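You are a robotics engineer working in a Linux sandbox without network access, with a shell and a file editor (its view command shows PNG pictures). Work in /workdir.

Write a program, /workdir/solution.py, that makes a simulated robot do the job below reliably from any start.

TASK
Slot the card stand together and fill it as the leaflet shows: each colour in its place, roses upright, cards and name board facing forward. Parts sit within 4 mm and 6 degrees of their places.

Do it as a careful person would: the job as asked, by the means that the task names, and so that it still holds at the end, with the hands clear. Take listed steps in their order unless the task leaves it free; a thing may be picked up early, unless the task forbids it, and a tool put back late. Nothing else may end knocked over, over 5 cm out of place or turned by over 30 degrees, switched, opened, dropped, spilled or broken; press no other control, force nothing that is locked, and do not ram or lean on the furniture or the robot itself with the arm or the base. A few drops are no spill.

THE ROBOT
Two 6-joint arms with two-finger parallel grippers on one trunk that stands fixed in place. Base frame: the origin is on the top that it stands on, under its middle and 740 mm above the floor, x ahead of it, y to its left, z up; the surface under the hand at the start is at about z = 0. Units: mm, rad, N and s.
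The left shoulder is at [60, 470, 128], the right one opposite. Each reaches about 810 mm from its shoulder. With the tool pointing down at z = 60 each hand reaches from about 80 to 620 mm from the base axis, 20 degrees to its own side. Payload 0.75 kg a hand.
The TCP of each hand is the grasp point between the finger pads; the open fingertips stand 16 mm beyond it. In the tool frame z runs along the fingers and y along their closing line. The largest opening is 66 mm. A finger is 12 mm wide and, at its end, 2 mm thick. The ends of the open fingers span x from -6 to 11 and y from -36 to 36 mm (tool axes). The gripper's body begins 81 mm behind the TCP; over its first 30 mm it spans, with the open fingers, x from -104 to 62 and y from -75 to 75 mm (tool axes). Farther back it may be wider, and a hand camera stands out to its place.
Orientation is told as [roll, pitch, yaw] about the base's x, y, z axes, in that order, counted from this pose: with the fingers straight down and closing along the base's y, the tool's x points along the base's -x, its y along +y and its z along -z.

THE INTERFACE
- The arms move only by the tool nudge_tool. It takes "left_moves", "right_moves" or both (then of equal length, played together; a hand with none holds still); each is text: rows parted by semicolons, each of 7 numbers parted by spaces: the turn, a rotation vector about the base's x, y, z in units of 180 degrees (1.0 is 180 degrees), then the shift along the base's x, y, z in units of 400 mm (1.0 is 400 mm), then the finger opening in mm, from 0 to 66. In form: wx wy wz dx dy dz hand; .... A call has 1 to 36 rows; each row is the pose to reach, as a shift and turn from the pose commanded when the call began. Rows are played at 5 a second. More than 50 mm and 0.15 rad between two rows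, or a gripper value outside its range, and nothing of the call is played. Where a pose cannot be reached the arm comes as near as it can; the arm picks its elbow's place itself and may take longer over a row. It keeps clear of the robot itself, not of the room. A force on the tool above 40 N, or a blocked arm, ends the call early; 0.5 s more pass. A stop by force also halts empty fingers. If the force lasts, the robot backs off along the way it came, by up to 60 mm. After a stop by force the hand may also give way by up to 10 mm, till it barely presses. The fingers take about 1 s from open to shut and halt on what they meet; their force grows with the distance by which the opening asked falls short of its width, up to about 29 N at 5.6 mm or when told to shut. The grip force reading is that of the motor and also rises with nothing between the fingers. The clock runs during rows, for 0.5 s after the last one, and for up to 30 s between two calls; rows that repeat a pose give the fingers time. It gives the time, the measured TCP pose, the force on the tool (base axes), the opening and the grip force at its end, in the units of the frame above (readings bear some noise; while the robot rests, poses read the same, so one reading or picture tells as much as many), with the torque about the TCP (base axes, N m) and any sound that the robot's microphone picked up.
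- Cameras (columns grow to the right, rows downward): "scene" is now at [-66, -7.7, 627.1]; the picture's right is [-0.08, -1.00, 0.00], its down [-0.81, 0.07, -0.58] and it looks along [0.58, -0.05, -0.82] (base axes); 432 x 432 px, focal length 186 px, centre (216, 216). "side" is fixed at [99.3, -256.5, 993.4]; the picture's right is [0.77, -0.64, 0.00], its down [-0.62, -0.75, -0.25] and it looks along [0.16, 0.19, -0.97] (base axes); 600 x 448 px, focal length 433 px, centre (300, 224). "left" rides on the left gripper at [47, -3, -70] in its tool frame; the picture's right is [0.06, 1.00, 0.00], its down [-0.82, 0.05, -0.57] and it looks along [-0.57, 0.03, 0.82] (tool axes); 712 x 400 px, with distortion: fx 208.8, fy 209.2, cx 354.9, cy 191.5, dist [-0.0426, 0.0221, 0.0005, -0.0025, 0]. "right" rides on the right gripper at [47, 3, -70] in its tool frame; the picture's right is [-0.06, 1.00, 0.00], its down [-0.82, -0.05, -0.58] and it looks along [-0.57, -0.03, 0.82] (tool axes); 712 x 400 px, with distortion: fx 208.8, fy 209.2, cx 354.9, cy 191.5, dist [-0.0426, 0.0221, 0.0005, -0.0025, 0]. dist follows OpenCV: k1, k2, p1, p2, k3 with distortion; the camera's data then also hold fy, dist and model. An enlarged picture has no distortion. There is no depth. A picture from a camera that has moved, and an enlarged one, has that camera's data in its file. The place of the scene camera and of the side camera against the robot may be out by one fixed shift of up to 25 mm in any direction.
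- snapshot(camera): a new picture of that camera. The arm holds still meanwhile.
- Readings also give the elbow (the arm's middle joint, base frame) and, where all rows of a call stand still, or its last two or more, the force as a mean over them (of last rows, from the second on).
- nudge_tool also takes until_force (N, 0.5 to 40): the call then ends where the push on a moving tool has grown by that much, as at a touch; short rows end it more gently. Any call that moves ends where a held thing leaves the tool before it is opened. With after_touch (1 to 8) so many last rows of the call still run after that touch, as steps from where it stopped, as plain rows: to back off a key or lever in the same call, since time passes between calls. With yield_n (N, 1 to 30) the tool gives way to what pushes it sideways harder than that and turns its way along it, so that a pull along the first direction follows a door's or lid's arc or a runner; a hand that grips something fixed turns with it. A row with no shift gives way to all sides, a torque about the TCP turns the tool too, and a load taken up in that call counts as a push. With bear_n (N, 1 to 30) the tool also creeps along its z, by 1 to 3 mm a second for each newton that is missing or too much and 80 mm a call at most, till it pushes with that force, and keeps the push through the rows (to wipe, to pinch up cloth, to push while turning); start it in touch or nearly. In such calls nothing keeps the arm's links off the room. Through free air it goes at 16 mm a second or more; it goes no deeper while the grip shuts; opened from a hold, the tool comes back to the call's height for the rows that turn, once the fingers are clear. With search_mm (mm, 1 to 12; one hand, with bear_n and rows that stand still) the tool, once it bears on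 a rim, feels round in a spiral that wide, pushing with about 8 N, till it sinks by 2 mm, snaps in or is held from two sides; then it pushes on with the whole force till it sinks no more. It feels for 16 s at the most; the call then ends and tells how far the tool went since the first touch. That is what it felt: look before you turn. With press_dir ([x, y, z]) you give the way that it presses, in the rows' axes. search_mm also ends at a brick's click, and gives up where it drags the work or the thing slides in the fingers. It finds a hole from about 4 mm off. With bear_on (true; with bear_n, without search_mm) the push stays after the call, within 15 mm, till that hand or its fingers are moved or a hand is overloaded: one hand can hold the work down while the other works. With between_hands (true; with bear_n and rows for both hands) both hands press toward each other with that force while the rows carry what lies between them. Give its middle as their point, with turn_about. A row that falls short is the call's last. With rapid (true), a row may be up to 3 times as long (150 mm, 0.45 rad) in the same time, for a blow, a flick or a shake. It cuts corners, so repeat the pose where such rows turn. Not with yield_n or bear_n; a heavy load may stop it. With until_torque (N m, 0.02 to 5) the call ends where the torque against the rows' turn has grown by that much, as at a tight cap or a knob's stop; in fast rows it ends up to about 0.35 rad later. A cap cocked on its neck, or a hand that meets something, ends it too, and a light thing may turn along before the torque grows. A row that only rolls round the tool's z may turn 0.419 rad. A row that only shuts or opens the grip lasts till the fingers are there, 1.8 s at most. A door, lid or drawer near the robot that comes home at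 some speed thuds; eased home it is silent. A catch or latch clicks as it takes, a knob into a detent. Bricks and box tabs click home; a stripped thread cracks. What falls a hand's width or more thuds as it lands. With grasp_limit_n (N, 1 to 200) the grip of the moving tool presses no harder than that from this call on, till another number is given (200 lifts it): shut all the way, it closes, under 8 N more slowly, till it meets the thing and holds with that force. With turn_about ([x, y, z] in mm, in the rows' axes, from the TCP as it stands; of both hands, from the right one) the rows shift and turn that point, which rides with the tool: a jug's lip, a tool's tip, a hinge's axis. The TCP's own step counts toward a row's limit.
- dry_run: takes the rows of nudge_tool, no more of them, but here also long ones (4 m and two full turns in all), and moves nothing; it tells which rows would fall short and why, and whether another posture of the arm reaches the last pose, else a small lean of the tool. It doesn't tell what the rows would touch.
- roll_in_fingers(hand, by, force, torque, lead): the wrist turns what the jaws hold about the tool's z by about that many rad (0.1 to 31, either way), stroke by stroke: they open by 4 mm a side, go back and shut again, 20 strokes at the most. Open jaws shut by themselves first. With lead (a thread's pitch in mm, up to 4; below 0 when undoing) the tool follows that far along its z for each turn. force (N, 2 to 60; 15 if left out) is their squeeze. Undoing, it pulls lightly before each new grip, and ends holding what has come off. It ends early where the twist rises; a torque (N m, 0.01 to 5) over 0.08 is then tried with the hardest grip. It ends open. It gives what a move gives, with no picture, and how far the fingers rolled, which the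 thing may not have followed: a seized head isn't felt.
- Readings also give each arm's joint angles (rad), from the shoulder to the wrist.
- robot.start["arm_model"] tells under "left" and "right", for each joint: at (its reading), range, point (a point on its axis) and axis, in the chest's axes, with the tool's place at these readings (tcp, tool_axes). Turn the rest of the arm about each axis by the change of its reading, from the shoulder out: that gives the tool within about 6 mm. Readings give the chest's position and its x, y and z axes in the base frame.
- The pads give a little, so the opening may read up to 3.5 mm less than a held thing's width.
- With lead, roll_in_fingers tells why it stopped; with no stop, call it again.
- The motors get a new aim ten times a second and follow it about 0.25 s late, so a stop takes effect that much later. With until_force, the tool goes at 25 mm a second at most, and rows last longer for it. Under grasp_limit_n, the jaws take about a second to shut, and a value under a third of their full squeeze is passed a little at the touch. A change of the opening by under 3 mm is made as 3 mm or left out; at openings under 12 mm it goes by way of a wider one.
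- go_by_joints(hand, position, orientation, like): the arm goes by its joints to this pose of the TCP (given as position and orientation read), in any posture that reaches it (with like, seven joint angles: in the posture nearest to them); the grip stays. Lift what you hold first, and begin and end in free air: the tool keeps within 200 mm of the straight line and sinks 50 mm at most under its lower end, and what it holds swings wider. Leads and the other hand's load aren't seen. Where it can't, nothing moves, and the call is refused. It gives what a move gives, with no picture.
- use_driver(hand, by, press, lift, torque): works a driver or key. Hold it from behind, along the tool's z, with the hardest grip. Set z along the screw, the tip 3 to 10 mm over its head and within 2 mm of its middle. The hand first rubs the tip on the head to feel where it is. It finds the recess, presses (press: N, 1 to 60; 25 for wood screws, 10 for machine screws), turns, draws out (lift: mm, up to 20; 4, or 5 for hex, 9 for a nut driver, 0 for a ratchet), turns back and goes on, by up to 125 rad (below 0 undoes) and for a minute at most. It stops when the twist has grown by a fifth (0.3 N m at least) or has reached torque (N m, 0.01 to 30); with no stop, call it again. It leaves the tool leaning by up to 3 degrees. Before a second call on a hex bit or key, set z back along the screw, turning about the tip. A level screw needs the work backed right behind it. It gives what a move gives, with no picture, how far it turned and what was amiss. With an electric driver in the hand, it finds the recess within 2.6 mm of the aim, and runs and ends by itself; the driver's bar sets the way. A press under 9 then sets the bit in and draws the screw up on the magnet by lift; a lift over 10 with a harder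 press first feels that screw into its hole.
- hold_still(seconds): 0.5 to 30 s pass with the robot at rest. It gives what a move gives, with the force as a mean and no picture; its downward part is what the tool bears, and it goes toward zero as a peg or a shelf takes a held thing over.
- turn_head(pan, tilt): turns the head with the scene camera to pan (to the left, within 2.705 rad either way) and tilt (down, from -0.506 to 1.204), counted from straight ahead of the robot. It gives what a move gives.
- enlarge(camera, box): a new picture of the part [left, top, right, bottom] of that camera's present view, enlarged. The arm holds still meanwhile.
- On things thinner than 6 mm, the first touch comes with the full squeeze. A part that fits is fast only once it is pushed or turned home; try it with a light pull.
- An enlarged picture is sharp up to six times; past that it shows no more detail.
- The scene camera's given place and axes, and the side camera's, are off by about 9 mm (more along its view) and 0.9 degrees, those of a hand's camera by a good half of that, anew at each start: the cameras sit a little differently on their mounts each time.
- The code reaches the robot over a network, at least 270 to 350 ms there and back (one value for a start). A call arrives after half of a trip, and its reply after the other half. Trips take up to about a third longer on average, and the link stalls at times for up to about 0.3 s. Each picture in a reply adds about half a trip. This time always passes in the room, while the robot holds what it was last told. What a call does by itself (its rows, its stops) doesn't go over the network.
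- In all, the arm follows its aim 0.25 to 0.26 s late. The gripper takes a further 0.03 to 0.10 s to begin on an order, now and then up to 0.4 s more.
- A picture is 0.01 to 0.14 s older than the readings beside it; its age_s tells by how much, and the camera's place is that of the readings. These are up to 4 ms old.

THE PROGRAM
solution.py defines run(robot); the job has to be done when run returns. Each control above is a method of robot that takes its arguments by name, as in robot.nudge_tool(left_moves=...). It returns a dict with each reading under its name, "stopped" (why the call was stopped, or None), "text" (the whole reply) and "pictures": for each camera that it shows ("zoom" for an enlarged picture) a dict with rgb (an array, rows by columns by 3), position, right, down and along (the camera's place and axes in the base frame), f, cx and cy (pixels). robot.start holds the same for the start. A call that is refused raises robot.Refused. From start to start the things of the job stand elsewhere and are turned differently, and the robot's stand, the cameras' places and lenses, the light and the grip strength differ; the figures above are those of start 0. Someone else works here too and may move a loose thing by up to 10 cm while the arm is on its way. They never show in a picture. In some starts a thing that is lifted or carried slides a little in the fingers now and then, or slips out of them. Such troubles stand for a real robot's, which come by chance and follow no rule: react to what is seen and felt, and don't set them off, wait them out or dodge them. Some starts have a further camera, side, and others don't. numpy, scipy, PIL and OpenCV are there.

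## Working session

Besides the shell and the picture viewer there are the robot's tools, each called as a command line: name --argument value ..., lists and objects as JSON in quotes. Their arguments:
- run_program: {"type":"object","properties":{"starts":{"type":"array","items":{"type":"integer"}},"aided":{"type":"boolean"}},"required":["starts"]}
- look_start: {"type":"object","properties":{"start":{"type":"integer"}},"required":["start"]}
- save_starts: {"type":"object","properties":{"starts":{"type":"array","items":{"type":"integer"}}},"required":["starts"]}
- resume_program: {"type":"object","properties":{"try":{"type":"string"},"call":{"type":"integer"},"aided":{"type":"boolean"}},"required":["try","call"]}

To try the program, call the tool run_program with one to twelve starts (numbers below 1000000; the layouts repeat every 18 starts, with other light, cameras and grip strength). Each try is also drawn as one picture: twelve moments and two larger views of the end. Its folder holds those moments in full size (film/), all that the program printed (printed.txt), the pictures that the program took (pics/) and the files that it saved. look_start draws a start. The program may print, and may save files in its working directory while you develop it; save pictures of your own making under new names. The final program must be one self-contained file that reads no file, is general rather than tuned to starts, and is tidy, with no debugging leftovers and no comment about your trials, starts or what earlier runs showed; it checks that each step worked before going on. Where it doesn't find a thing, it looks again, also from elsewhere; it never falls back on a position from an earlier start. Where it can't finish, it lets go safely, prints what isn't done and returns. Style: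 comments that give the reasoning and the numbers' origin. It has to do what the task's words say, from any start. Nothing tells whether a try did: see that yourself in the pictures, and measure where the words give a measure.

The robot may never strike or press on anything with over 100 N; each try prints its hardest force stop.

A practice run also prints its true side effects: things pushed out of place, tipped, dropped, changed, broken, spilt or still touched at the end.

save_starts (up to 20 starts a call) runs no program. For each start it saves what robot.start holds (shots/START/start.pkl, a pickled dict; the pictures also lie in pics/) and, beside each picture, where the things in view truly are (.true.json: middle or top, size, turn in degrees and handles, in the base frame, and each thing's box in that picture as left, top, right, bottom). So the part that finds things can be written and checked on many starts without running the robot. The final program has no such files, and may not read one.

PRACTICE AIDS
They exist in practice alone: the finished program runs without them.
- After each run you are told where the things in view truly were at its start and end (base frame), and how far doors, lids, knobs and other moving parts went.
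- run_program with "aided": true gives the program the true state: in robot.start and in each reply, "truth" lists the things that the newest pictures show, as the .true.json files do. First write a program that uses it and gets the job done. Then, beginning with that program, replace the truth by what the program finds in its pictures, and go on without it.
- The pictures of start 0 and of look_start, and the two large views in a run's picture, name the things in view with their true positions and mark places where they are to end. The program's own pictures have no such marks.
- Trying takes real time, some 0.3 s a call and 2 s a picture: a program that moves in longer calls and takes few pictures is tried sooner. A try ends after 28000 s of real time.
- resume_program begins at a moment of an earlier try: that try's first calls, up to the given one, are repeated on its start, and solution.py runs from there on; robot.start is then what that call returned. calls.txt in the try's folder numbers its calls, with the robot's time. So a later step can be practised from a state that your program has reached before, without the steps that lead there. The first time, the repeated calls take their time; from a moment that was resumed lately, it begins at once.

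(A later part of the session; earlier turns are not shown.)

```bash
cd /workdir; cat dev/p5_plan.py
```

```text
# ----------------------------------------------------------------------------
# Planning: which hand takes a part where, and how the arms get about
# ----------------------------------------------------------------------------

APPROACH = 70.0     # the hand comes and goes along its fingers over this length
HOVER = 4.0         # a part is lined up this much above its first gate
DIP = 22.0          # longer than the shoulder's dead band


@dataclass
class Grasp:
    """A way to hold a part, or a stack of them that differ in the tool's pose."""
    tool: np.ndarray    # in the part's frame
    cost: np.ndarray    # what speaks against it
    width: float        # of the part between the fingers
    opening: float      # of the fingers as they come
    slant: float = 0.0  # the grasp tips a standing part over sideways by this much

    def __getitem__(self, rows):
        return replace(self, tool=self.tool[rows], cost=self.cost[rows])

    def on(self, part):
        return (part.tipped(self.slant) if self.slant else part.world) @ self.tool


@dataclass(eq=False)
class Kind:
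    """How a kind of part is held. To be put in, it is held by its two faces, from above."""
    shape: Shape
    thickness: float
    opening: float          # of the fingers as they come; the part's neighbours leave no more room
    holds: list             # places for the fingertips: (mm along the part, height)
    lower_holds: list       # further places, for a part that has fallen
    pinches: list           # where a part that lies flat can be held by its edges: (axis, width, middle)
    lever: float            # how far (mm) off its centre of gravity a hold counts as poor
    rise: float             # the lift that gets it clear of its slot
    play: np.ndarray        # how loosely it stands in a slot
    tip: float = 7 * DEG    # how far it can lean there
    either_way: bool = False
    along: tuple = (1, 0, 0)
    balance: float = 0.0    # where the centre of gravity is, along the part

    def usable(self, tools, costs, width):
        """Those of these grasps at which the open hand is clear of the part."""
        opening = min(width + self.opening - self.thickness, WIDEST)
        free = clearance(carried(np.array(tools), hand_pieces(opening)), self.shape.solid)
        return Grasp(np.array(tools), np.array(costs), width, opening)[
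            (free.min(1) > 1) & (free[:, -len(PALM.solid):].min(1) > 8)]

    def grasps(self):
        """The usual grasps."""
        tools, costs = [], []
        along, deepest = np.array(self.along, float), min(height for _, height in self.holds)
        for (spot, height), tilt, flip in itertools.product(self.holds, np.arange(-70, 71, 10), (1, -1)):
            upright = np.c_[flip * along, np.cross(-UP, flip * along), -UP]
            tool = pose(spot * along + height * UP, turn(np.cross(UP, along) * tilt * DEG) @ upright)
            tools.append(tool @ pose(-TIP))
            shallow = min(height - deepest, 4) / 8
            costs.append(((spot - self.balance) / self.lever) ** 2 + (tilt / 40) ** 2 + shallow)
        return self.usable(tools, costs, self.thickness)

    def all_round(self, closing, width, middles, depths):
        """Grasps that close along an axis and come from every side, to so far past some points."""
        tools, costs = [], []
        for middle, angle, flip, depth in itertools.product(middles, np.arange(0, 360, 15), (1, -1), depths):
            approach = turn(closing * angle * DEG) @ np.roll(closing, 1)
            axes = np.c_[np.cross(flip * closing, approach), flip * closing, approach]
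            tools.append(pose(middle + depth * approach, axes) @ pose(-TIP))
            costs.append(((middle @ self.along - self.balance) / self.lever) ** 2 + (max(depths) - depth) / 2)
        return self.usable(tools, costs, width)

    def face_grasps(self):
        middles = [spot * np.array(self.along) + height * UP for spot, height in self.holds + self.lower_holds]
        return self.all_round(abs(np.cross(UP, self.along)), self.thickness, middles, [0])

    def edge_grasps(self):
        """The fingertips reach down a 6 mm edge as far as the table lets them."""
        return [self.all_round(np.eye(3)[axis], width, [np.array(middle)], (2.6, 1.3, 0))
                for axis, width, middle in self.pinches]

    def is_usual(self, tool):
        return abs(tool[:3, 1] @ np.cross(UP, self.along)) > 0.95 and tool[2, 2] < -0.25 and (
            apply(tool, TIP)[2] > min(height for _, height in self.holds) - 8)

    @property
    def feet(self):
        """Two points of the lower edge that tell how well the part is lined up."""
        return np.outer((-1, 1), self.along) * min(self.shape.high @ self.along, PANEL_X)


def crosspiece(shape, opening, hold, lever, play, **rest):
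    """The kind of a long part, which is held at one height."""
    _, thickness, height = shape.high - shape.low
    spots = (-70, -45, -20, 0, 20, 45, 70)
    return Kind(shape, thickness, opening, [(spot, hold) for spot in spots], [(spot, 14) for spot in spots[1:-1]],
                [(2, height, (spot, 0, height / 2)) for spot in spots[1:-1]], lever, 60, play, **rest)


LONG_PLAY = spread((1.5, 0.4, 0), (1, 0, 0.3))
RAIL_KIND = crosspiece(RAIL, 22, 26, 35, LONG_PLAY, either_way=True)
BOARD_KIND = crosspiece(BOARD, 22, 24, 35, LONG_PLAY)
LEDGE_KIND = crosspiece(LEDGE, 44, 21, 28, LONG_PLAY / 2, tip=0, either_way=True)
PANEL_KIND = Kind(PANEL, 6, 26, [(20, 62), (-5, 40), (52, 85), (-35, 22)], [(-15, 13), (20, 13), (55, 15), (57, 50)],
                  [(2, 54, (0, -4, 27)), (2, 24, (0, -36, 12)), (1, 27.6, (0, 56.2, 97))],
                  35, 45, spread((0.4, 1, 0), (0, 1.5, 0.3)), along=(0, 1, 0), balance=20)
CARD_KIND = Kind(CARD, 3, 24, list(itertools.product((-34, -17, 0, 17, 34), (77, 81))),
                 [(-34, 45), (34, 45), (-34, 11), (0, 11), (34, 11)], [],
                 60, 45, spread((1, 0.5, 0), (3, 0, 0.3)), tip=4 * DEG)


class Part(Frame):
    def __init__(self, name, parent, local, kind, colour):
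        super().__init__(name, parent, local, kind.shape, colour)
        self.kind = kind
        self.home = parent, local       # where it stood last

    def tipped(self, lean):
        """Its pose if it leant sideways by so much where it stands."""
        placed = self.world
        return flat(*placed[:2, 3], yaw_of(placed), placed[2, 3]) @ pose(rotation=lean * np.array(self.kind.along))


@dataclass(eq=False)
class Seat:
    """A place in the stand."""
    name: str
    parts: list         # any of these may go there
    supports: list      # what it rests on
    local: np.ndarray   # where it is in the frame of the base
    gates: tuple        # heights above it at which the part catches unless it is lined up
    early: float = 1.0  # the fingers let go this much above it
    entry: tuple = (0, 0, DIP)      # it comes from here to where it is lined up
    lean: float = 0.0   # it comes in leaning forward by this much
    bias: float = 0.0   # with its foot this much too far back
    part: Part = None   # what has been put there

    def raised(self, target, height, back=0.0):
        """The pose so high above a target, and so far back along the way in."""
        return shifted(target, UP * height + flat(0, 0, yaw_of(target))[:3, :3] @ unit(np.array(self.entry)) * back)

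    @property
    def hover(self):
        return self.gates[0] + HOVER

    def arrival(self, target):
        return self.raised(target, self.hover, np.linalg.norm(self.entry))


@dataclass
class Plan:
    cost: float
    part: Part
    arm: Arm
    grasp: Grasp
    turned: bool                    # whether the part goes into its seat back to front
    regrasp: Grasp = None           # the other hand's grasp, where the first cannot reach the seat
    meeting: np.ndarray = None      # the part's pose as it changes hands
    final: bool = True              # if not, it has to change hands again


class Blocked(Exception):
    """No free way was found."""


HAND_GAP = 14.0     # between the two hands as a part changes hands
SLANT = 6 * DEG     # the blocks' slots let a part tip by 8 degrees; this gains 30 mm of reach
MARGIN = 12.0       # on the way, a hand runs up to about 6 mm off its path
# How much more room each piece of Arm.bulk is given, the less well its size is known.
PADDING = np.array([12, 0, 1, 1, 0, 1, 1, 4, 4, 4, 4])
# The scene camera's pole and head; each arm's foot plate, its turret and the box behind it.
TRUNK = [taper((-50, 50, -50, 50), (-95, -25, -30, 30), 0, 540), box(-150, 40, -100, 100, 540, 720),
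         *(piece + SHOULDER * [1, side, 0] for side in (1, -1) for piece in
           (box(-95, 95, -95, 95, 0, 25), taper((-65, 65, -65, 65), (-50, 50, -50, 50), 25, 165),
            box(-195, 0, -60, 60, -150, 90)))]
MID_AIR = np.array(list(itertools.product((140, 210, 280, 350, 420), (-110, 0, 110), (110, 170, 230, 290))))
CLUTTER = 25.0      # other jobs' small things lie about, up to this height


def release_width(width):
    """Under 12 mm the fingers would open by way of a wider opening anyway."""
    return max(width + 6, 12)


def parked(arm):
    """A posture that leaves the table free, for the other arm and for the scene camera."""
    return joint_angles(arm.shoulder, pose((300, 500 * arm.side, 330), DOWN))


def facing_camera(arm, target, heading, elevation, distance):
    """The tool pose at which the hand's camera sees a point just beyond the fingertips.
    Elevation counts from straight down; the wrist hardly rolls."""
    axes = Rotation.from_euler("yz", [10 * DEG - elevation, heading]).as_matrix() @ DOWN
    sight = axes @ [-np.sin(10 * DEG), 0, np.cos(10 * DEG)]
    return pose(target - distance * sight - axes @ arm.lens[:3, 3], axes)


class Planner:
    def __init__(self, cell, things):
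        self.cell, self.things = cell, things
        self.neighbours = []    # room that is left to the wall and to other jobs' leaflets
        self.edge = -900.0      # where the table ends behind the robot, once that is known
        self.random = np.random.default_rng(0)

    def mark_neighbours(self):
        """Other leaflets stand in line with this job's, 200 mm or more to the side of its things.
        The wall is 30 mm or more behind it."""
        corners = np.concatenate([thing.corners for thing in self.things])
        far = corners[corners[:, 0] > 350, 1]
        self.neighbours = [box(440, 900, far.max() + 150, 900, 0, 270), box(440, 900, -900, far.min() - 150, 0, 270),
                           box(corners[:, 0].max() + 15, 999, -900, 900, 0, 900)]

    def obstacles(self, without=None, level=0.0):
        """The table, taken to be so high, and then all that stands on it."""
        held = [arm.held for arm in self.cell.arms]
        things = [apply(thing.world, thing.shape.solid) for thing in self.things
                  if thing is not without and thing not in held]
        return np.concatenate([np.array([box(self.edge, 900, -900, 900, -99, level), *TRUNK, *self.neighbours]), *things])

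    def surroundings(self, arm):
        """All that an arm has to pass on its way."""
        other = self.cell.other(arm)
        bulk = other.bulk(other.wanted[None], max(other.width, other.opening), other.load)[0]
        return np.concatenate([self.obstacles(level=CLUTTER), bulk])

    @staticmethod
    def room(arm, postures, width, fixed, load=None, most=25.0):
        free = clearance(arm.bulk(postures, width, load), fixed, most + PADDING.max())
        free[:, :len(PADDING)] -= PADDING
        return free.min(1)

    def strain(self, arm, stops, fixed):
        """What speaks against each of a list of courses, inf where it is impossible.
        A course has one pose from each stop: (tool poses, opening of the fingers)."""
        postures = [arm.posture(tools) for tools, _ in stops]
        spare = np.min([slack(angles) for angles in postures], axis=0)
        room = np.where(spare > 0, 9.0, 0)
        for angles, (_, width) in zip(postures, stops):
            left = room > 1
            room[left] = np.minimum(room[left], self.room(arm, angles[left], width, fixed))
        return np.where(room > 1, ((9 - room) / 6) ** 2 + (np.maximum(0.25 - spare, 0) / 0.2) ** 2, np.inf)

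    def taking(self, arm, part, grasps):
        """The strain for each grasp. The fingertips may just touch what a fallen part lies on."""
        tools = grasps.on(part)
        stops = [(backed(tools, far), grasps.opening) for far in (1.5 * part.fallen, APPROACH / 2, APPROACH)]
        stops.append((shifted(tools, UP * part.kind.rise), grasps.width))
        return self.strain(arm, stops, self.obstacles(part)) + grasps.cost + 4 * (grasps.slant != 0)

    def placing(self, arm, part, grasps, seat, target):
        """The strain for each grasp: one row, and a second where the part may go in back to front."""
        rows = []
        for facing in (np.eye(4), HALF_TURN)[:1 + part.kind.either_way]:
            tools = seat.raised(target, seat.early) @ facing @ grasps.tool
            stops = [(tools, grasps.width), (seat.arrival(target) @ facing @ grasps.tool, grasps.width)]
            stops += [(backed(tools, far), release_width(grasps.width)) for far in (20, APPROACH)]
            rows.append(self.strain(arm, stops, self.obstacles(part)))
        return np.array(rows)

    def choose(self, seat, target, parts):
        """The best way to bring one of the parts to a seat: with one hand if that is possible."""
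        kind, holder = parts[0].kind, self.cell.holder
        places = {arm: self.placing(arm, parts[0], kind.grasps, seat, target) for arm in self.cell.arms}
        if holder:
            grasps = Grasp(inv(holder.held.local)[None], np.zeros(1), holder.width, release_width(holder.width))
            place = self.placing(holder, holder.held, grasps, seat, target)
            options = [(holder, holder.held, grasps, grasps.cost, place + (0 if kind.is_usual(grasps.tool[0]) else np.inf))]
        else:
            options = [(arm, part, grasps, self.taking(arm, part, grasps), places[arm])
                       for arm in self.cell.arms for part in parts
                       for grasps in (replace(kind.grasps, slant=slant) for slant in (0, SLANT, -SLANT))]
        plans = []
        for arm, part, grasps, take, place in options:
            facing, index = np.unravel_index((take + place).argmin(), place.shape)
            plans.append(Plan((take + place).min(), part, arm, grasps[index], facing == 1))
        best = min(plans, key=lambda plan: plan.cost)
        for arm, part, grasps, take, _ in options:
            if best.cost > 6:
                best = self.hand_over(arm, part, replace(grasps, cost=take), kind.grasps,
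                                      places[self.cell.other(arm)], best.cost) or best
        if holder and np.isinf(best.cost):
            # A hold from below or from the side leaves the top edge free for the next hand.
            aside = kind.face_grasps[[not kind.is_usual(tool) for tool in kind.face_grasps.tool]]
            best = self.hand_over(holder, holder.held, grasps, aside, 1 - aside.tool[None, :, 2, 2], np.inf) or best
            best.final = False
        if np.isinf(best.cost):
            raise Blocked("no grasp reaches both the part and its place")
        return best

    def hand_over(self, arm, part, firsts, seconds, place, most):
        """The best plan, if any costs less than so much, with a pair of grasps that leave room for both hands."""
        then = seconds.cost + place.min(0) + 3
        pairs = []
        for first in range(len(firsts.cost)):
            rows = np.flatnonzero(firsts.cost[first] + then < most)
            if len(rows):
                free = clearance(carried(seconds.tool[rows], hand_pieces(seconds.opening)),
                                 apply(firsts.tool[first], hand_pieces(firsts.opening)), HAND_GAP + 1).min(1)
                pairs += [(firsts.cost[first] + then[row], first, row) for row in rows[free > HAND_GAP]]
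        for cost, first, second in sorted(pairs)[:25]:
            meeting = self.meeting(arm, part, firsts[first], seconds[second])
            if meeting is not None:
                return Plan(cost, part, arm, firsts[first], place[:, second].argmin() == 1, seconds[second], meeting)
        return None

    def meeting(self, giver, part, give, take):
        """A pose in mid-air, as low and as upright as may be, at which both hands can hold the part."""
        taker, kind = self.cell.other(giver), part.kind
        turns = np.array([turn(UP * yaw * DEG) @ turn(np.cross(UP, kind.along) * roll * DEG)
                          for yaw in np.arange(0, 360, 30) for roll in (-20, 0, 20)])
        poses = all_poses(kind.shape.middle, np.r_[turns, ANY_TURNS] if giver.held else turns, MID_AIR)
        costs = poses[:, :3, :3][:, 2] @ kind.shape.middle / 150 + poses[:, 2, 3] / 150
        costs += np.minimum(8 * (1 - poses[:, 2, 2]), 1.5)
        fixed = self.obstacles(part, CLUTTER)
        courses = [(arm, arm.posture(backed(poses @ grasp.tool, far)), grasp.opening)
                   for arm, grasp in ((giver, give), (taker, take)) for far in (0, APPROACH)]
        spare = np.min([slack(postures) for _, postures, _ in courses], axis=0)
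        costs += np.where(spare > 0.05, (np.maximum(0.35 - spare, 0) / 0.2) ** 2, np.inf)
        rows = np.argsort(costs)[:min(np.isfinite(costs).sum(), 120)]
        rows = rows[clearance(carried(poses[rows], kind.shape.solid), fixed).min(1) > 25]
        for arm, postures, opening in courses:
            rows = rows[self.room(arm, postures[rows], opening, fixed) > 20]
        for row in rows:
            bulk = giver.bulk(courses[0][1][row][None], give.opening)[0]
            if self.room(taker, courses[2][1][row][None], take.opening, bulk)[0] > HAND_GAP - 5:
                return poses[row]
        return None

    def rescue(self, part):
        """The arm and the grasp, if any, that best pick up a fallen part; a usual grasp saves a change of hands."""
        kind = part.kind
        ways = [(self.taking(arm, part, grasps) + extra, arm, grasps) for arm in self.cell.arms for extra, grasps in
                [(0, kind.grasps), (1.5, kind.face_grasps), *((2, grasps) for grasps in kind.edge_grasps)]]
        costs, arm, grasps = min(ways, key=lambda way: way[0].min())
        return (arm, grasps[costs.argmin()]) if np.isfinite(costs.min()) else None

    def presses(self, arm, part):
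        """A few tool poses at which the shut fingers touch the top of a fallen part, over its middle."""
        above = apply(inv(part.world), part.middle + 200 * UP)
        top = part.middle + (200 - min(200, *part.shape.cast(above, -part.world[2:3, :3])[0])) * UP
        turns = Rotation.from_euler("zyz", list(itertools.product(range(0, 360, 45), (0, 20, 40), range(0, 360, 45))), degrees=True)
        tools = poses_about(TIP, turns.as_matrix() @ DOWN, top)
        costs = self.strain(arm, [(backed(tools, far), 0) for far in (2, APPROACH)], self.obstacles(part))
        costs += 4 * (1 + tools[:, 2, 2]) + 2 * self.random.random(len(costs))
        return tools[np.argsort(costs)[:min(np.isfinite(costs).sum(), 12)]]

    def dragging(self, part):
        """An arm, and the tool poses by which it draws a fallen part to where the fingers get round it.
        A card is too wide to pinch: it goes part way over the table's edge."""
        fixed, step, lying = self.obstacles(part), 20, part.local
        shifts = np.mgrid[-28:29, -28:29, 0:1].reshape(3, -1).T * float(step)
        shifts = shifts[np.argsort(np.linalg.norm(shifts, axis=1))]
        # The grid's last row puts the part's middle just so far inside the edge.
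        last = self.edge + (15 if part.shape is CARD else 110) - part.middle[0]
        shifts = shifts[(shifts[:, 0] > min(last - step, -1)) & (abs(part.middle + shifts)[:, 1] < max(400, abs(part.middle[1]) + 1))]
        shifts[1:, 0] = np.maximum(shifts[1:, 0], last)
        room = clearance(apply(part.world, part.shape.solid) + shifts[:, None, None], fixed[1:], 50.0).min(1)
        # It may go on touching what it touches now.
        shifts, room = shifts[room > min(room[0], 0) - 1.5], room[room > min(room[0], 0) - 1.5]
        ends = np.where(shifts[:, 0] == last, 0, np.inf) if part.shape is CARD else (50 - room) / 15
        apart = np.linalg.norm(shifts[:, None] - shifts, axis=2)
        legs = csr_array((apart < 1.5 * step) * apart * (1 + 2 * (room < 12)) / 150)
        ways = []
        for arm in self.cell.arms:
            for tool in self.presses(arm, part):
                course = poses_about(np.zeros(3), np.tile(tool[:3, :3], (len(shifts), 1, 1)), tool[:3, 3] + shifts)
                cells = np.flatnonzero(np.isfinite(self.strain(arm, [(backed(course, 2), 0)], fixed)))
                totals, before = dijkstra(legs[cells][:, cells], indices=0, return_predecessors=True)
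                totals += ends[cells] + 4 * (1 + tool[2, 2])
                ways += [(totals[end], cells[end], end, before, arm, course[cells]) for end in np.flatnonzero(np.isfinite(totals))[1:]]
        tried = []
        for _, cell, end, before, arm, course in sorted(ways, key=lambda way: way[0]):
            if len(tried) < 60 and (apart[cell, tried] > (1 if part.shape is CARD else 1.5 * step)).all():
                tried.append(cell)
                part.local = shifted(lying, shifts[cell])
                possible, part.local = self.rescue(part), lying
                if possible:
                    return arm, course[path_back(before, end)[::-1]]
        raise Blocked(f"the fingers cannot get at the {part.name}")

    def display(self, arm):
        """A posture that turns the front of the held part to the scene camera."""
        part = arm.held
        poses = all_poses(part.shape.middle, ANY_TURNS, MID_AIR)
        tools = poses @ inv(part.local)
        postures = arm.posture(tools)
        sight = unit(self.cell.scene.world[:3, 3] - poses[:, :3, 3])
        facing = (poses[:, :3, :3] @ np.cross(part.kind.along, UP) * sight).sum(1)
        # The hand is to stay behind the part.
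        costs = np.linalg.norm((postures - arm.wanted) * LEVERS, axis=1) / 1500 - facing - (tools[:, :3, 2] * sight).sum(1) / 3
        rows = np.flatnonzero((slack(postures) > 0.2) & (facing > 0.7))
        rows = rows[np.argsort(costs[rows])[:150]]
        rows = rows[self.room(arm, postures[rows], arm.width, self.surroundings(arm), arm.load) > 20]
        if not len(rows):
            raise Blocked(f"no room to look at the {part.name}")
        return postures[rows[0]]

    def free_spot(self, arm):
        """A tool pose that puts the held part down on the table, squarely and close to this job's things."""
        part = arm.held
        turns = Rotation.create_group("O").as_matrix()
        square = turns[(turns @ part.local[2, :3])[:, 2].argmin()]
        turns = np.array([turn(UP * yaw * DEG) @ square for yaw in range(0, 360, 30)])
        height = abs(square[2]) @ (part.shape.high - part.shape.low) / 2 + 2
        poses = all_poses(part.shape.middle, turns, np.mgrid[80:500:30, -300:301:30, height:height + 1].reshape(3, -1).T)
        tools, fixed = poses @ inv(part.local), self.obstacles()
        poses = poses[slack(arm.posture(tools)) > 0.2]
        room = clearance(carried(poses, part.shape.corners[None]), fixed[1:], 70.0)[:, 0]
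        tools = poses[np.argsort(-room)[:200]] @ inv(part.local)
        costs = self.strain(arm, [(backed(tools, far), release_width(arm.width)) for far in (2, APPROACH)], fixed)
        if np.isinf(costs).all():
            raise Blocked(f"no room to put the {part.name} down")
        return tools[(costs + np.arange(len(costs)) / 100).argmin()]

    def viewpoints(self, arm, centre, distances, room, keep_out=()):
        """The postures, with so much room round them, from which the hand's camera sees a point."""
        tools = np.array([facing_camera(arm, centre, heading * DEG, elevation * DEG, distance) for distance in distances
                          for elevation in (15, 35, 55, 70) for heading in range(0, 360, 20)])
        postures = arm.posture(tools)
        postures = postures[slack(postures) > 0.1]
        fixed = np.concatenate([self.surroundings(arm), np.reshape(keep_out, (-1, 8, 3))])
        return postures[self.room(arm, postures, WIDEST, fixed, most=room + 1.0) > room]

    def route(self, arm, goal):
        """Postures to go straight between (in joint angles) so as to get to a goal."""
        fixed, load = self.surroundings(arm), arm.load
        width = arm.width if arm.held else max(arm.width, arm.opening)
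        ends = np.array([arm.wanted, goal])
        end_room = self.room(arm, ends, width, fixed, load)
        if end_room[1] < 1:
            raise Blocked("the goal is taken")

        def free(postures):
            # Close to the ends there need be no more room than there is at them.
            far = np.linalg.norm((postures[:, None] - ends) * LEVERS, axis=2)
            need = np.clip((end_room - 3 + 0.03 * far).min(1), 0.5, MARGIN)
            return self.room(arm, postures, width, fixed, load) >= need

        def passable(a, b):
            return free(np.linspace(a, b, int(np.linalg.norm((b - a) * LEVERS) / 12) + 6)).all()

        # Stops on the way: above and behind either end, and more and more mixtures of these.
        seeds = [parked(arm)]
        for angles, tool in zip(ends, arm.chain(ends)[-1]):
            inward = unit((arm.shoulder - tool)[:3, 3] * [1, 1, 0])
            tools = [shifted(tool, UP * rise + inward * pull) for rise in (35, 80, 150) for pull in (0, 60, 140)]
            seeds += list(arm.posture(np.array(tools + [backed(tool, 50), backed(tool, 120)])))
            seeds += [angles + lift * np.array([0, -1, bend, 0, 0, 0]) for lift in (0.12, 0.3, 0.6) for bend in (0, 0.7)]
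        seeds = np.array(seeds)
        for count in (30, 100, 300):
            mixes = self.random.random((count, 6))
            stops = np.r_[seeds, mixes * self.random.choice(seeds, count) + (1 - mixes) * self.random.choice(seeds, count)]
            # With the elbow nearly straight, the arm cannot follow fast rows.
            stops = stops[(slack(stops) > 0) & (stops[:, 2] > min(0.6, *ends[:, 2]) - 0.01)]
            path = shortest_path(np.r_[ends, stops[free(stops)]], passable)
            if path is not None:
                return path
        raise Blocked("no free way")


def path_back(before, node):
    return [node] + (path_back(before, before[node]) if before[node] >= 0 else [])


def shortest_path(postures, passable, tries=250):
    """From the first posture to the second by way of others; only the legs that are wanted are checked."""
    lengths = np.linalg.norm((postures[:, None] - postures) * LEVERS, axis=2)
    # Among many postures, short legs are the likelier to be free.
    lengths = 50 + (lengths if len(postures) < 70 else lengths + lengths ** 2 / 300)
    check = functools.cache(lambda a, b: passable(postures[a], postures[b]))
    for _ in range(tries):
        totals, before = dijkstra(lengths, indices=1, return_predecessors=True)
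        if np.isinf(totals[0]):
            break
        path = path_back(before, 0)
        closed = next((leg for leg in zip(path, path[1:]) if not check(*sorted(leg))), None)
        if closed is None:
            return postures[path]
        lengths[closed] = lengths[closed[::-1]] = np.inf
    return None
```

```bash
cd /workdir; sed -n 1,380p dev/p7_job.py
```

```text
# ----------------------------------------------------------------------------
# The job
# ----------------------------------------------------------------------------

# The leaflet's steps 6 to 8, as seen from the front: the back row first, left before right.
CARD_ORDER = ("purple", "red", "blue", "green", "pink", "yellow")
# Where the panels' seats put the bottoms of the crosspieces: (y, z) in the frame of the base.
RAIL_AT, BOARD_AT = (55, 94), (-59, 20)
LEDGES_AT = {"front": (-36, 23), "middle": (-3, 53), "back": (30, 83)}


def seats_of(kit):
    """The leaflet's steps."""
    panels = [Seat(f"{name} panel", kit.panels, [], pose((x, 0, PANEL_FOOT)), (13,), early=1.5)
              for name, x in (("left", -PANEL_X), ("right", PANEL_X))]
    # The rail passes the posts' tops, then its notches go over the seats.
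    rail = Seat("back rail", [kit.rail], panels, pose((0, *RAIL_AT)), (30, 14))
    # A ledge comes in from the front until it touches the tall posts behind it, which line it
    # up with the posts in front; then its notches go over the seats.
    ledges = [Seat(f"{name} ledge", kit.ledges, panels, pose((0, *at)), (15, 7), bias=0.5, entry=(0, -12, 46))
              for name, at in LEDGES_AT.items()]
    # Upright, the finger behind the back ledge would not fit in front of the rail. The lean
    # moves its notches forward by 0.8 mm and their front ends down by 1.6 mm.
    ledges[2].lean, ledges[2].bias, ledges[2].early, ledges[2].gates = 7 * DEG, 0.9, 5.1, (16.6, 8.6)
    # The finger behind the board meets the front ledge if it goes all the way down.
    board = Seat("name board", [kit.board], panels, pose((0, *BOARD_AT)), (18, 6), early=2.5)
    # The ledges end at the back of their play, so a card that toppled backward in its slot could
    # be 4 mm off. Let go against the slot's front wall, it stays there.
    places = [(ledge, x) for ledge in ledges[::-1] for x in (-CARD_X, CARD_X)]
    cards = [Seat(f"{colour} card", [card for card in kit.cards if card.name == colour], [ledge],
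                  ledge.local @ pose((x, 0, LEDGE.high[2] - CARD_DEPTH)), (CARD_DEPTH,), early=2, lean=3 * DEG)
             for colour, (ledge, x) in zip(CARD_ORDER, places)]
    return [*panels, rail, *ledges, board, *cards]


class Failed(Exception):
    """A step did not work out."""


class Job:
    def __init__(self, robot):
        self.cell = Cell(robot)
        self.model, self.arms = self.cell.model, self.cell.arms
        self.kit = Finder(self.cell)
        self.base = self.kit.base
        self.planner = Planner(self.cell, self.kit.things)
        self.prints = dict.fromkeys([*self.kit.cards, self.kit.board], 0.0)
        self.seats = []
        self.setbacks = 0       # in the step at hand
        self.doubtful = {}      # parts that have to be sought, with where each was last known

    # ---- getting about and looking ----

    def go(self, arm, goal):
        """Travel to a posture; the other arm makes way if it has to."""
        try:
            path = self.planner.route(arm, goal)
        except Blocked:
            other = self.cell.other(arm)
            self.cell.travel(other, self.planner.route(other, parked(other)))
            path = self.planner.route(arm, goal)
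        self.cell.travel(arm, path)

    def make_way(self, arm, tools):
        """Send the other arm off if it is empty and near where this one is about to work."""
        other = self.cell.other(arm)
        bulk = other.bulk(other.wanted[None], WIDEST)[0]
        if other.held is None and self.planner.room(arm, arm.posture(np.array(tools)), WIDEST, bulk, arm.load).min() < 20:
            self.go(other, parked(other))

    def park(self):
        for arm in self.arms:
            self.go(arm, parked(arm))

    def fit(self, views, bodies, tag=''):
        quality = self.model.fit(views, bodies)
        for view in views:  #DEV
            n = draw(self.model, view, bodies, tag + '_' + view.camera.name)  #DEV
        say(' fit', n, tag, ' '.join('%s %.2f/%d' % (b.name[:6], *q) for b, q in quality.items() if q[1] > 0))  #DEV
        return quality

    def look_from(self, arm, centre, elevation, heading=None, distances=(300, 380)):
        """Turn a hand's camera on a point, at about this angle to the vertical, and along this
        heading or else away from the shoulder. Tells whether there was a place to look from."""
        # Until its errors are known, the hand may be 30 mm from where it is read.
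        postures = self.planner.viewpoints(arm, centre, distances, 45)
        heading = unit((centre - arm.shoulder[:3, 3] if heading is None else heading) * [1, 1, 0])
        wish = np.sin(elevation * DEG) * heading - np.cos(elevation * DEG) * UP
        if len(postures):
            tools = arm.chain(postures)[-1]
            self.go(arm, postures[(tools[:, :3, 2] @ wish - 0.1 * abs(postures[:, 5])).argmax()])
        return len(postures) > 0

    # ---- the survey ----

    def search(self):
        """Find what stands on the table with the scene camera, and failing that with the
        hands' cameras. Gives the things that are not found."""
        self.park()
        # Six overlapping tiles enlarge the workplace about 2.5 times.
        tiles = [box(*xs, *ys, 0, 40) for xs in ((-80, 320), (260, 680)) for ys in ((-620, -150), (-230, 230), (150, 560))]
        views, missing = [self.cell.picture(self.cell.scene, tile) for tile in tiles], self.kit.roots
        for _ in range(2):
            missing = [root for root in missing if not self.kit.locate(root, views, self.doubtful)]
        self.read_prints(views)
        for x, arm in itertools.product((330, 170), self.arms):
            if missing and arm.held is None:
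                centre = np.array([x, 200 * arm.side, 80])
                self.look_from(arm, centre, 15)
                views = [self.cell.picture(arm.camera, box(-size, size, -size, size, -80, 0) + centre) for size in (400, 170)]
                missing = [root for root in missing if not self.kit.locate(root, views, self.doubtful)]
                self.go(arm, parked(arm))
        return missing

    def read_prints(self, views):
        """Gather what shows of the cards' and the board's faces; the side with the print counts as the front."""
        for part in self.prints:
            self.prints[part] += sum(self.kit.read_print(view, part) for view in views if not part.fallen)
            if self.prints[part] < 0:
                self.prints[part] *= -1
                self.model.turn_round(part)

    def find_front(self, part):
        """Look at a card or the board from either side until it is clear which has the print."""
        for arm, side in sorted(itertools.product(self.arms, (1, -1)), key=lambda view: np.linalg.norm(
                (view[0].shoulder - part.world @ pose((0, -200 * view[1], 0)))[:3, 3])):
            if (self.prints.get(part, 1) < 0.7 and arm.held is None
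                    and self.look_from(arm, part.corners.mean(0), 40, side * part.world[:3, 1], (200, 280, 360))):
                views = [self.cell.picture(arm.camera, points) for points in (None, part.corners)]
                self.fit_part(views, part, self.near(part), 'front')
                self.read_prints(views)
        if self.prints.get(part, 1) < 0.3:
            raise Failed(f"the front of the {part.name} does not show")

    def fit_fingers(self, arm):
        """The fingers show how the camera sits on its hand. Tells whether both were found. They are so
        close that they may be far off in the picture, so the fit starts from several places."""
        def trial(shift):
            arm.camera.local = arm.camera.local @ pose(shift)
            return min(share for share, _ in self.fit([view], arm.fingers, 'fingers').values())

        view, before = self.cell.picture(arm.camera), self.model.state()
        shifts = [(x, 0, z) for x in (0, -6, 6) for z in (0, -9, 9)]
        found = self.model.best_of((functools.partial(trial, shift) for shift in shifts), 0.55) > 0.42
        if not found:
            self.model.restore(before)
        return found

    def calibrate(self, arm):
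        """Learn an arm's errors from what its own camera sees in three postures."""
        near = self.kit.cards if arm is self.cell.left else [*self.kit.ledges, self.kit.board]
        bodies, fingers, good = [body for body in self.kit.things if body is not self.kit.leaflet], [], 0
        for things, elevation in zip(itertools.cycle((near, near, [self.base])), (15, 55, 35, 35, 70, 15)):
            points = np.concatenate([thing.corners for thing in things])
            self.look_from(arm, points.mean(0), elevation)
            if self.fit_fingers(arm):
                fingers = arm.fingers
            views, before = [self.cell.picture(arm.camera), self.cell.picture(arm.camera, points)], self.model.state()
            if self.model.best_of((lambda: matching(self.fit(views, bodies + fingers, 'cal'), bodies),) * 3, 0.7) < 0.6:
                self.model.restore(before)
                continue
            self.read_prints(views)
            good += 1
            if good == 3:
                break
        say(arm.name, arm.zero_errors / DEG, tw(inv(arm.shoulder) @ arm.mount.local), tw(inv(arm.lens) @ arm.camera.local))  #DEV
        self.go(arm, parked(arm))
        if not fingers or good < 2:
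            raise Failed(f"the {arm.name} hand's camera does not show what it should")

    # ---- planning ----

    def place_of(self, seat):
        """Where a seat truly is: its supports have some play."""
        nominal = self.base.world @ seat.local
        if not seat.supports:
            return nominal
        feet = seat.parts[0].kind.feet
        moves = np.array([apply(inv(nominal) @ support.part.world @ inv(support.local) @ seat.local, foot) - foot
                          for support, foot in zip(itertools.cycle(seat.supports), feet)])
        return nominal @ flat(*moves[:, :2].mean(0), (moves[1, 1] - moves[0, 1]) / np.ptp(feet[:, 0]))

    def target(self, seat):
        """The pose that a part is aimed at."""
        return self.place_of(seat) @ pose((0, seat.bias, 0), (seat.lean, 0, 0))

    def spare(self, seat):
        """The parts that are still to be had for a seat."""
        return [part for part in seat.parts if all(part is not other.part for other in self.seats)]

    def choose(self, seat):
        """The plan for a seat. Of like parts it gets the one that leaves the best for the seats after it."""
        def cost(other, part):
            try:
                return self.planner.choose(other, self.target(other), [part]).cost
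            except Blocked:
                return 100 if other is seat else 30     # a later seat may find the way cleared

        parts = self.spare(seat)
        if len(parts) > 1 and not self.cell.holder:
            later = [other for other in self.seats if other is not seat and other.part is None and other.parts is seat.parts]
            costs = [[cost(other, part) for part in parts] for other in (seat, *later)]
            parts = [parts[linear_sum_assignment(costs)[1][0]]]
        return self.planner.choose(seat, self.target(seat), parts)

    def rehearse(self):
        """What speaks against building the stand on the base as it now counts."""
        state, total = self.model.state(), 0.0
        for seat in self.seats:
            try:
                plan = self.choose(seat)
                total, seat.part = total + plan.cost, plan.part
                say('  plan', seat.name, describe(plan))  #DEV
            except Blocked:
                say('  plan', seat.name, 'BLOCKED')  #DEV
                total, seat.part = total + 100, self.spare(seat)[0]
            seat.part.parent, seat.part.local = self.base, seat.local
        for seat in self.seats:
            seat.part = None
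        self.model.restore(state)
        return total

    def choose_front(self):
        """The base is the same from both sides. The front that faces the robot is the easier to see."""
        costs = []
        for _ in range(2):
            costs.append(self.rehearse() - 4 * self.base.world[:3, 1] @ unit(self.base.world[:3, 3]))
            self.model.turn_round(self.base)
        say('fronts', costs)  #DEV
        if costs[1] < costs[0]:
            self.model.turn_round(self.base)

    # ---- taking ----

    def holder_of(self, part):
        return next((arm for arm in self.arms if part.parent is arm.hand), None)

    def rehang(self, part, parent, local):
        if not part.fallen and not self.holder_of(part):
            part.home = part.parent, part.local
        self.model.reset(part, parent, local, spread(0, 0))

    def loosen_grip(self, arm, sigma):
        """Allow for the held part having moved between the pads; sigma is in tool axes."""
        self.model.loosen(arm.held, sigma, inv(arm.held.local) @ pose(TIP))

    def near(self, part):
        """The bodies that show where a part is: itself, what it rests on, and their neighbours."""
        bodies = [body for body in self.kit.things if body is not self.kit.leaflet]
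        return [body for body in bodies if np.linalg.norm((body.world - part.world)[:3, 3]) < 160]

    def unsettle(self, bodies):
        """Allow for things having been nudged, as they are when a neighbour is taken."""
        for body in bodies:
            if self.holder_of(body):
                self.loosen_grip(self.holder_of(body), spread((2, 0.1, 2), (0.2, 2, 0.2)))
            elif body.parent:
                self.model.loosen(body, body.kind.play)
            else:
                self.model.loosen(body, spread((2.5, 2.5, body.fallen), (body.fallen, body.fallen, 1.2)),
                                  inv(body.world) @ pose(body.middle))

    def fit_part(self, views, part, others, tag=''):
        """Fit a part and other bodies. Where the part matches poorly, the fit starts again from
        other guesses: a held part may have slid down or swung between the pads, a standing one leans."""
        model, bodies = self.model, [part, *(body for body in others if body is not part)]
        holder, guesses = self.holder_of(part), [part.local]
        if holder:
            down = holder.hand.world[2, :3] * [-1, 0, -1]
            guesses += [pose(TIP + down * slide, (0, swing * DEG, 0)) @ pose(-TIP) @ part.local for slide, swing in
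                        ((0, 0), (9, 0), (18, 0), (27, 0), (36, 0), (4, 20), (4, -20), (4, 40), (4, -40))]
        elif part.parent:
            guesses += [inv(part.parent.world) @ part.tipped(lean * part.kind.tip) for lean in (1, 0, -1)]
        before, best = model.state(), None
        for rank, guess in enumerate(guesses + [part.local] * (4 - len(guesses))):
            model.restore(before)
            part.local = guess
            if rank and holder:
                self.loosen_grip(holder, spread((5, 0.1, 5), (0.5, 6, 0.3)))
            quality = model.fit(views, bodies, [bodies, [part]])
            # The further a guess is from what was expected, the more it has to gain.
            score = quality[part][0] - 0.03 * min(rank, 5)
            if best is None or score > best[0]:
                best = score, quality, model.state(), rank
            if best[0] > (0.78 if rank < 1 or not holder else 0.45):
                break
        model.restore(best[2])
        for view in views:  #DEV
            n = draw(self.model, view, bodies, tag + '_' + view.camera.name)  #DEV
        say(' fit', n, tag, 'rank%d' % best[3], ' '.join('%s %.2f/%d' % (b.name[:6], *q) for b, q in best[1].items() if q[1] > 0 or b is part))  #DEV
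        return best[1]

    def confirm(self, arm, part, tag=''):
        """Look at a part with the hand that is to take it; it has to be about where it is expected."""
        before, held = self.model.state(), self.holder_of(part)
        group = [part] if held else self.kit.group(part.chain()[-1])
        views = [self.cell.picture(arm.camera, points) for points in (None, part.corners)]
        quality = self.fit_part(views, part, self.near(part), tag)
        # A thing that was moved along its length still matches in part. After a fresh search, less will do.
        least = 0.5 if self.setbacks or held or part.fallen else 0.75 if part.parent is None else 0.62
        if quality[part][0] < 0.4 or matching(quality, [body for body in group if body in quality]) < least:
            self.model.restore(before)
            self.miss(part, "is not where it was")

    def grasp(self, arm, part, grasp):
        """Close a hand on a part, wherever that is: at rest or in the other hand."""
        cell = self.cell

        def goal():
            return grasp.on(part)

        self.make_way(arm, [backed(goal(), APPROACH), goal(), shifted(goal(), UP * part.kind.rise)])
        arm.opening = grasp.opening
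        self.go(arm, arm.posture(backed(goal(), APPROACH)))
        expected = goal()
        self.unsettle(self.near(part))
        self.confirm(arm, part, 'pre')
        say(' moved', tw(inv(expected) @ goal()))  #DEV
        if np.linalg.norm((goal() - expected)[:3, 3]) > 4:
            cell.line(arm, backed(goal(), APPROACH))
        cell.line(arm, backed(goal(), DIP))
        arm.learn_sag(0.7)
        self.confirm(arm, part, 'close')
        tips = TIP + np.outer((-20, 20), (1, 0, 0))
        for count in range(3):
            free = cell.settle(arm, [backed(goal(), far) for far in (DIP, 0, -DIP)], tips, 1.2)
            self.unsettle([part])
            self.confirm(arm, part, 'at')
            say(' grasp miss', tw(pose(-TIP) @ inv(goal()) @ arm.hand.world @ pose(TIP)))  #DEV
            if np.linalg.norm(apply(goal(), tips) - apply(arm.hand.world, tips), axis=1).max() < 2.8 + count:
                break
            if not free:
                arm.learn_sag(0.4)
        else:
            self.miss(part, "does not come between the fingers")
        cell.grip(arm, 0)
        say(' width', arm.width)  #DEV
        # The pads give by up to 3.5 mm.
        if not max(grasp.width - 3.5, EMPTY) < arm.width < grasp.width + 1.5:
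            self.miss(part, "has not been gripped")
        # The pads centre and square the part; where it lies along them stays as it was seen.
        off = twist(pose(-TIP) @ inv(arm.hand.world) @ goal() @ pose(TIP)) * [1, 0, 1, 0, 1, 0]
        self.rehang(part, arm.hand, pose(TIP) @ pose(off[:3], off[3:]) @ pose(-TIP) @ inv(grasp.tool))
        arm.held = part
        self.loosen_grip(arm, spread((1, 0.4, 1), (1, 1.5, 0.7)))

    def take(self, arm, part, grasp):
        self.grasp(arm, part, grasp)
        self.cell.slide(arm, UP * part.kind.rise, 8)
        self.fit_part([self.cell.picture(arm.camera, part.corners)], part, [], 'held')
        say(' in hand', tw(pose(-TIP) @ part.local @ grasp.tool @ pose(TIP)), arm.width)  #DEV
        HOOK(self, 'lifted', arm)  #DEV

    def let_go(self, arm):
        arm.held = None
        self.cell.grip(arm, release_width(arm.width + 1))
        self.cell.line(arm, backed(arm.chain(arm.wanted)[-1], APPROACH), 8)

    def fetch(self, plan):
        """Take the part, and pass it on if the plan says so."""
        arm, part = plan.arm, plan.part
        if arm.held is None:
            self.take(arm, part, plan.grasp)
        if plan.regrasp is not None:
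            self.go(arm, arm.posture(plan.meeting @ plan.grasp.tool))
            self.grasp(self.cell.other(arm), part, plan.regrasp)
            self.let_go(arm)
        if plan.turned:
            self.model.turn_round(part)

    # ---- placing ----

    def misses(self, seat, part):
        """How far the part's feet are from where they belong: two rows of x, y, z in the seat's axes."""
        feet = part.kind.feet
        return apply(inv(self.place_of(seat)), apply(part.world, feet) - apply(self.target(seat), feet)
                     + self.place_of(seat)[:3, 3])
```

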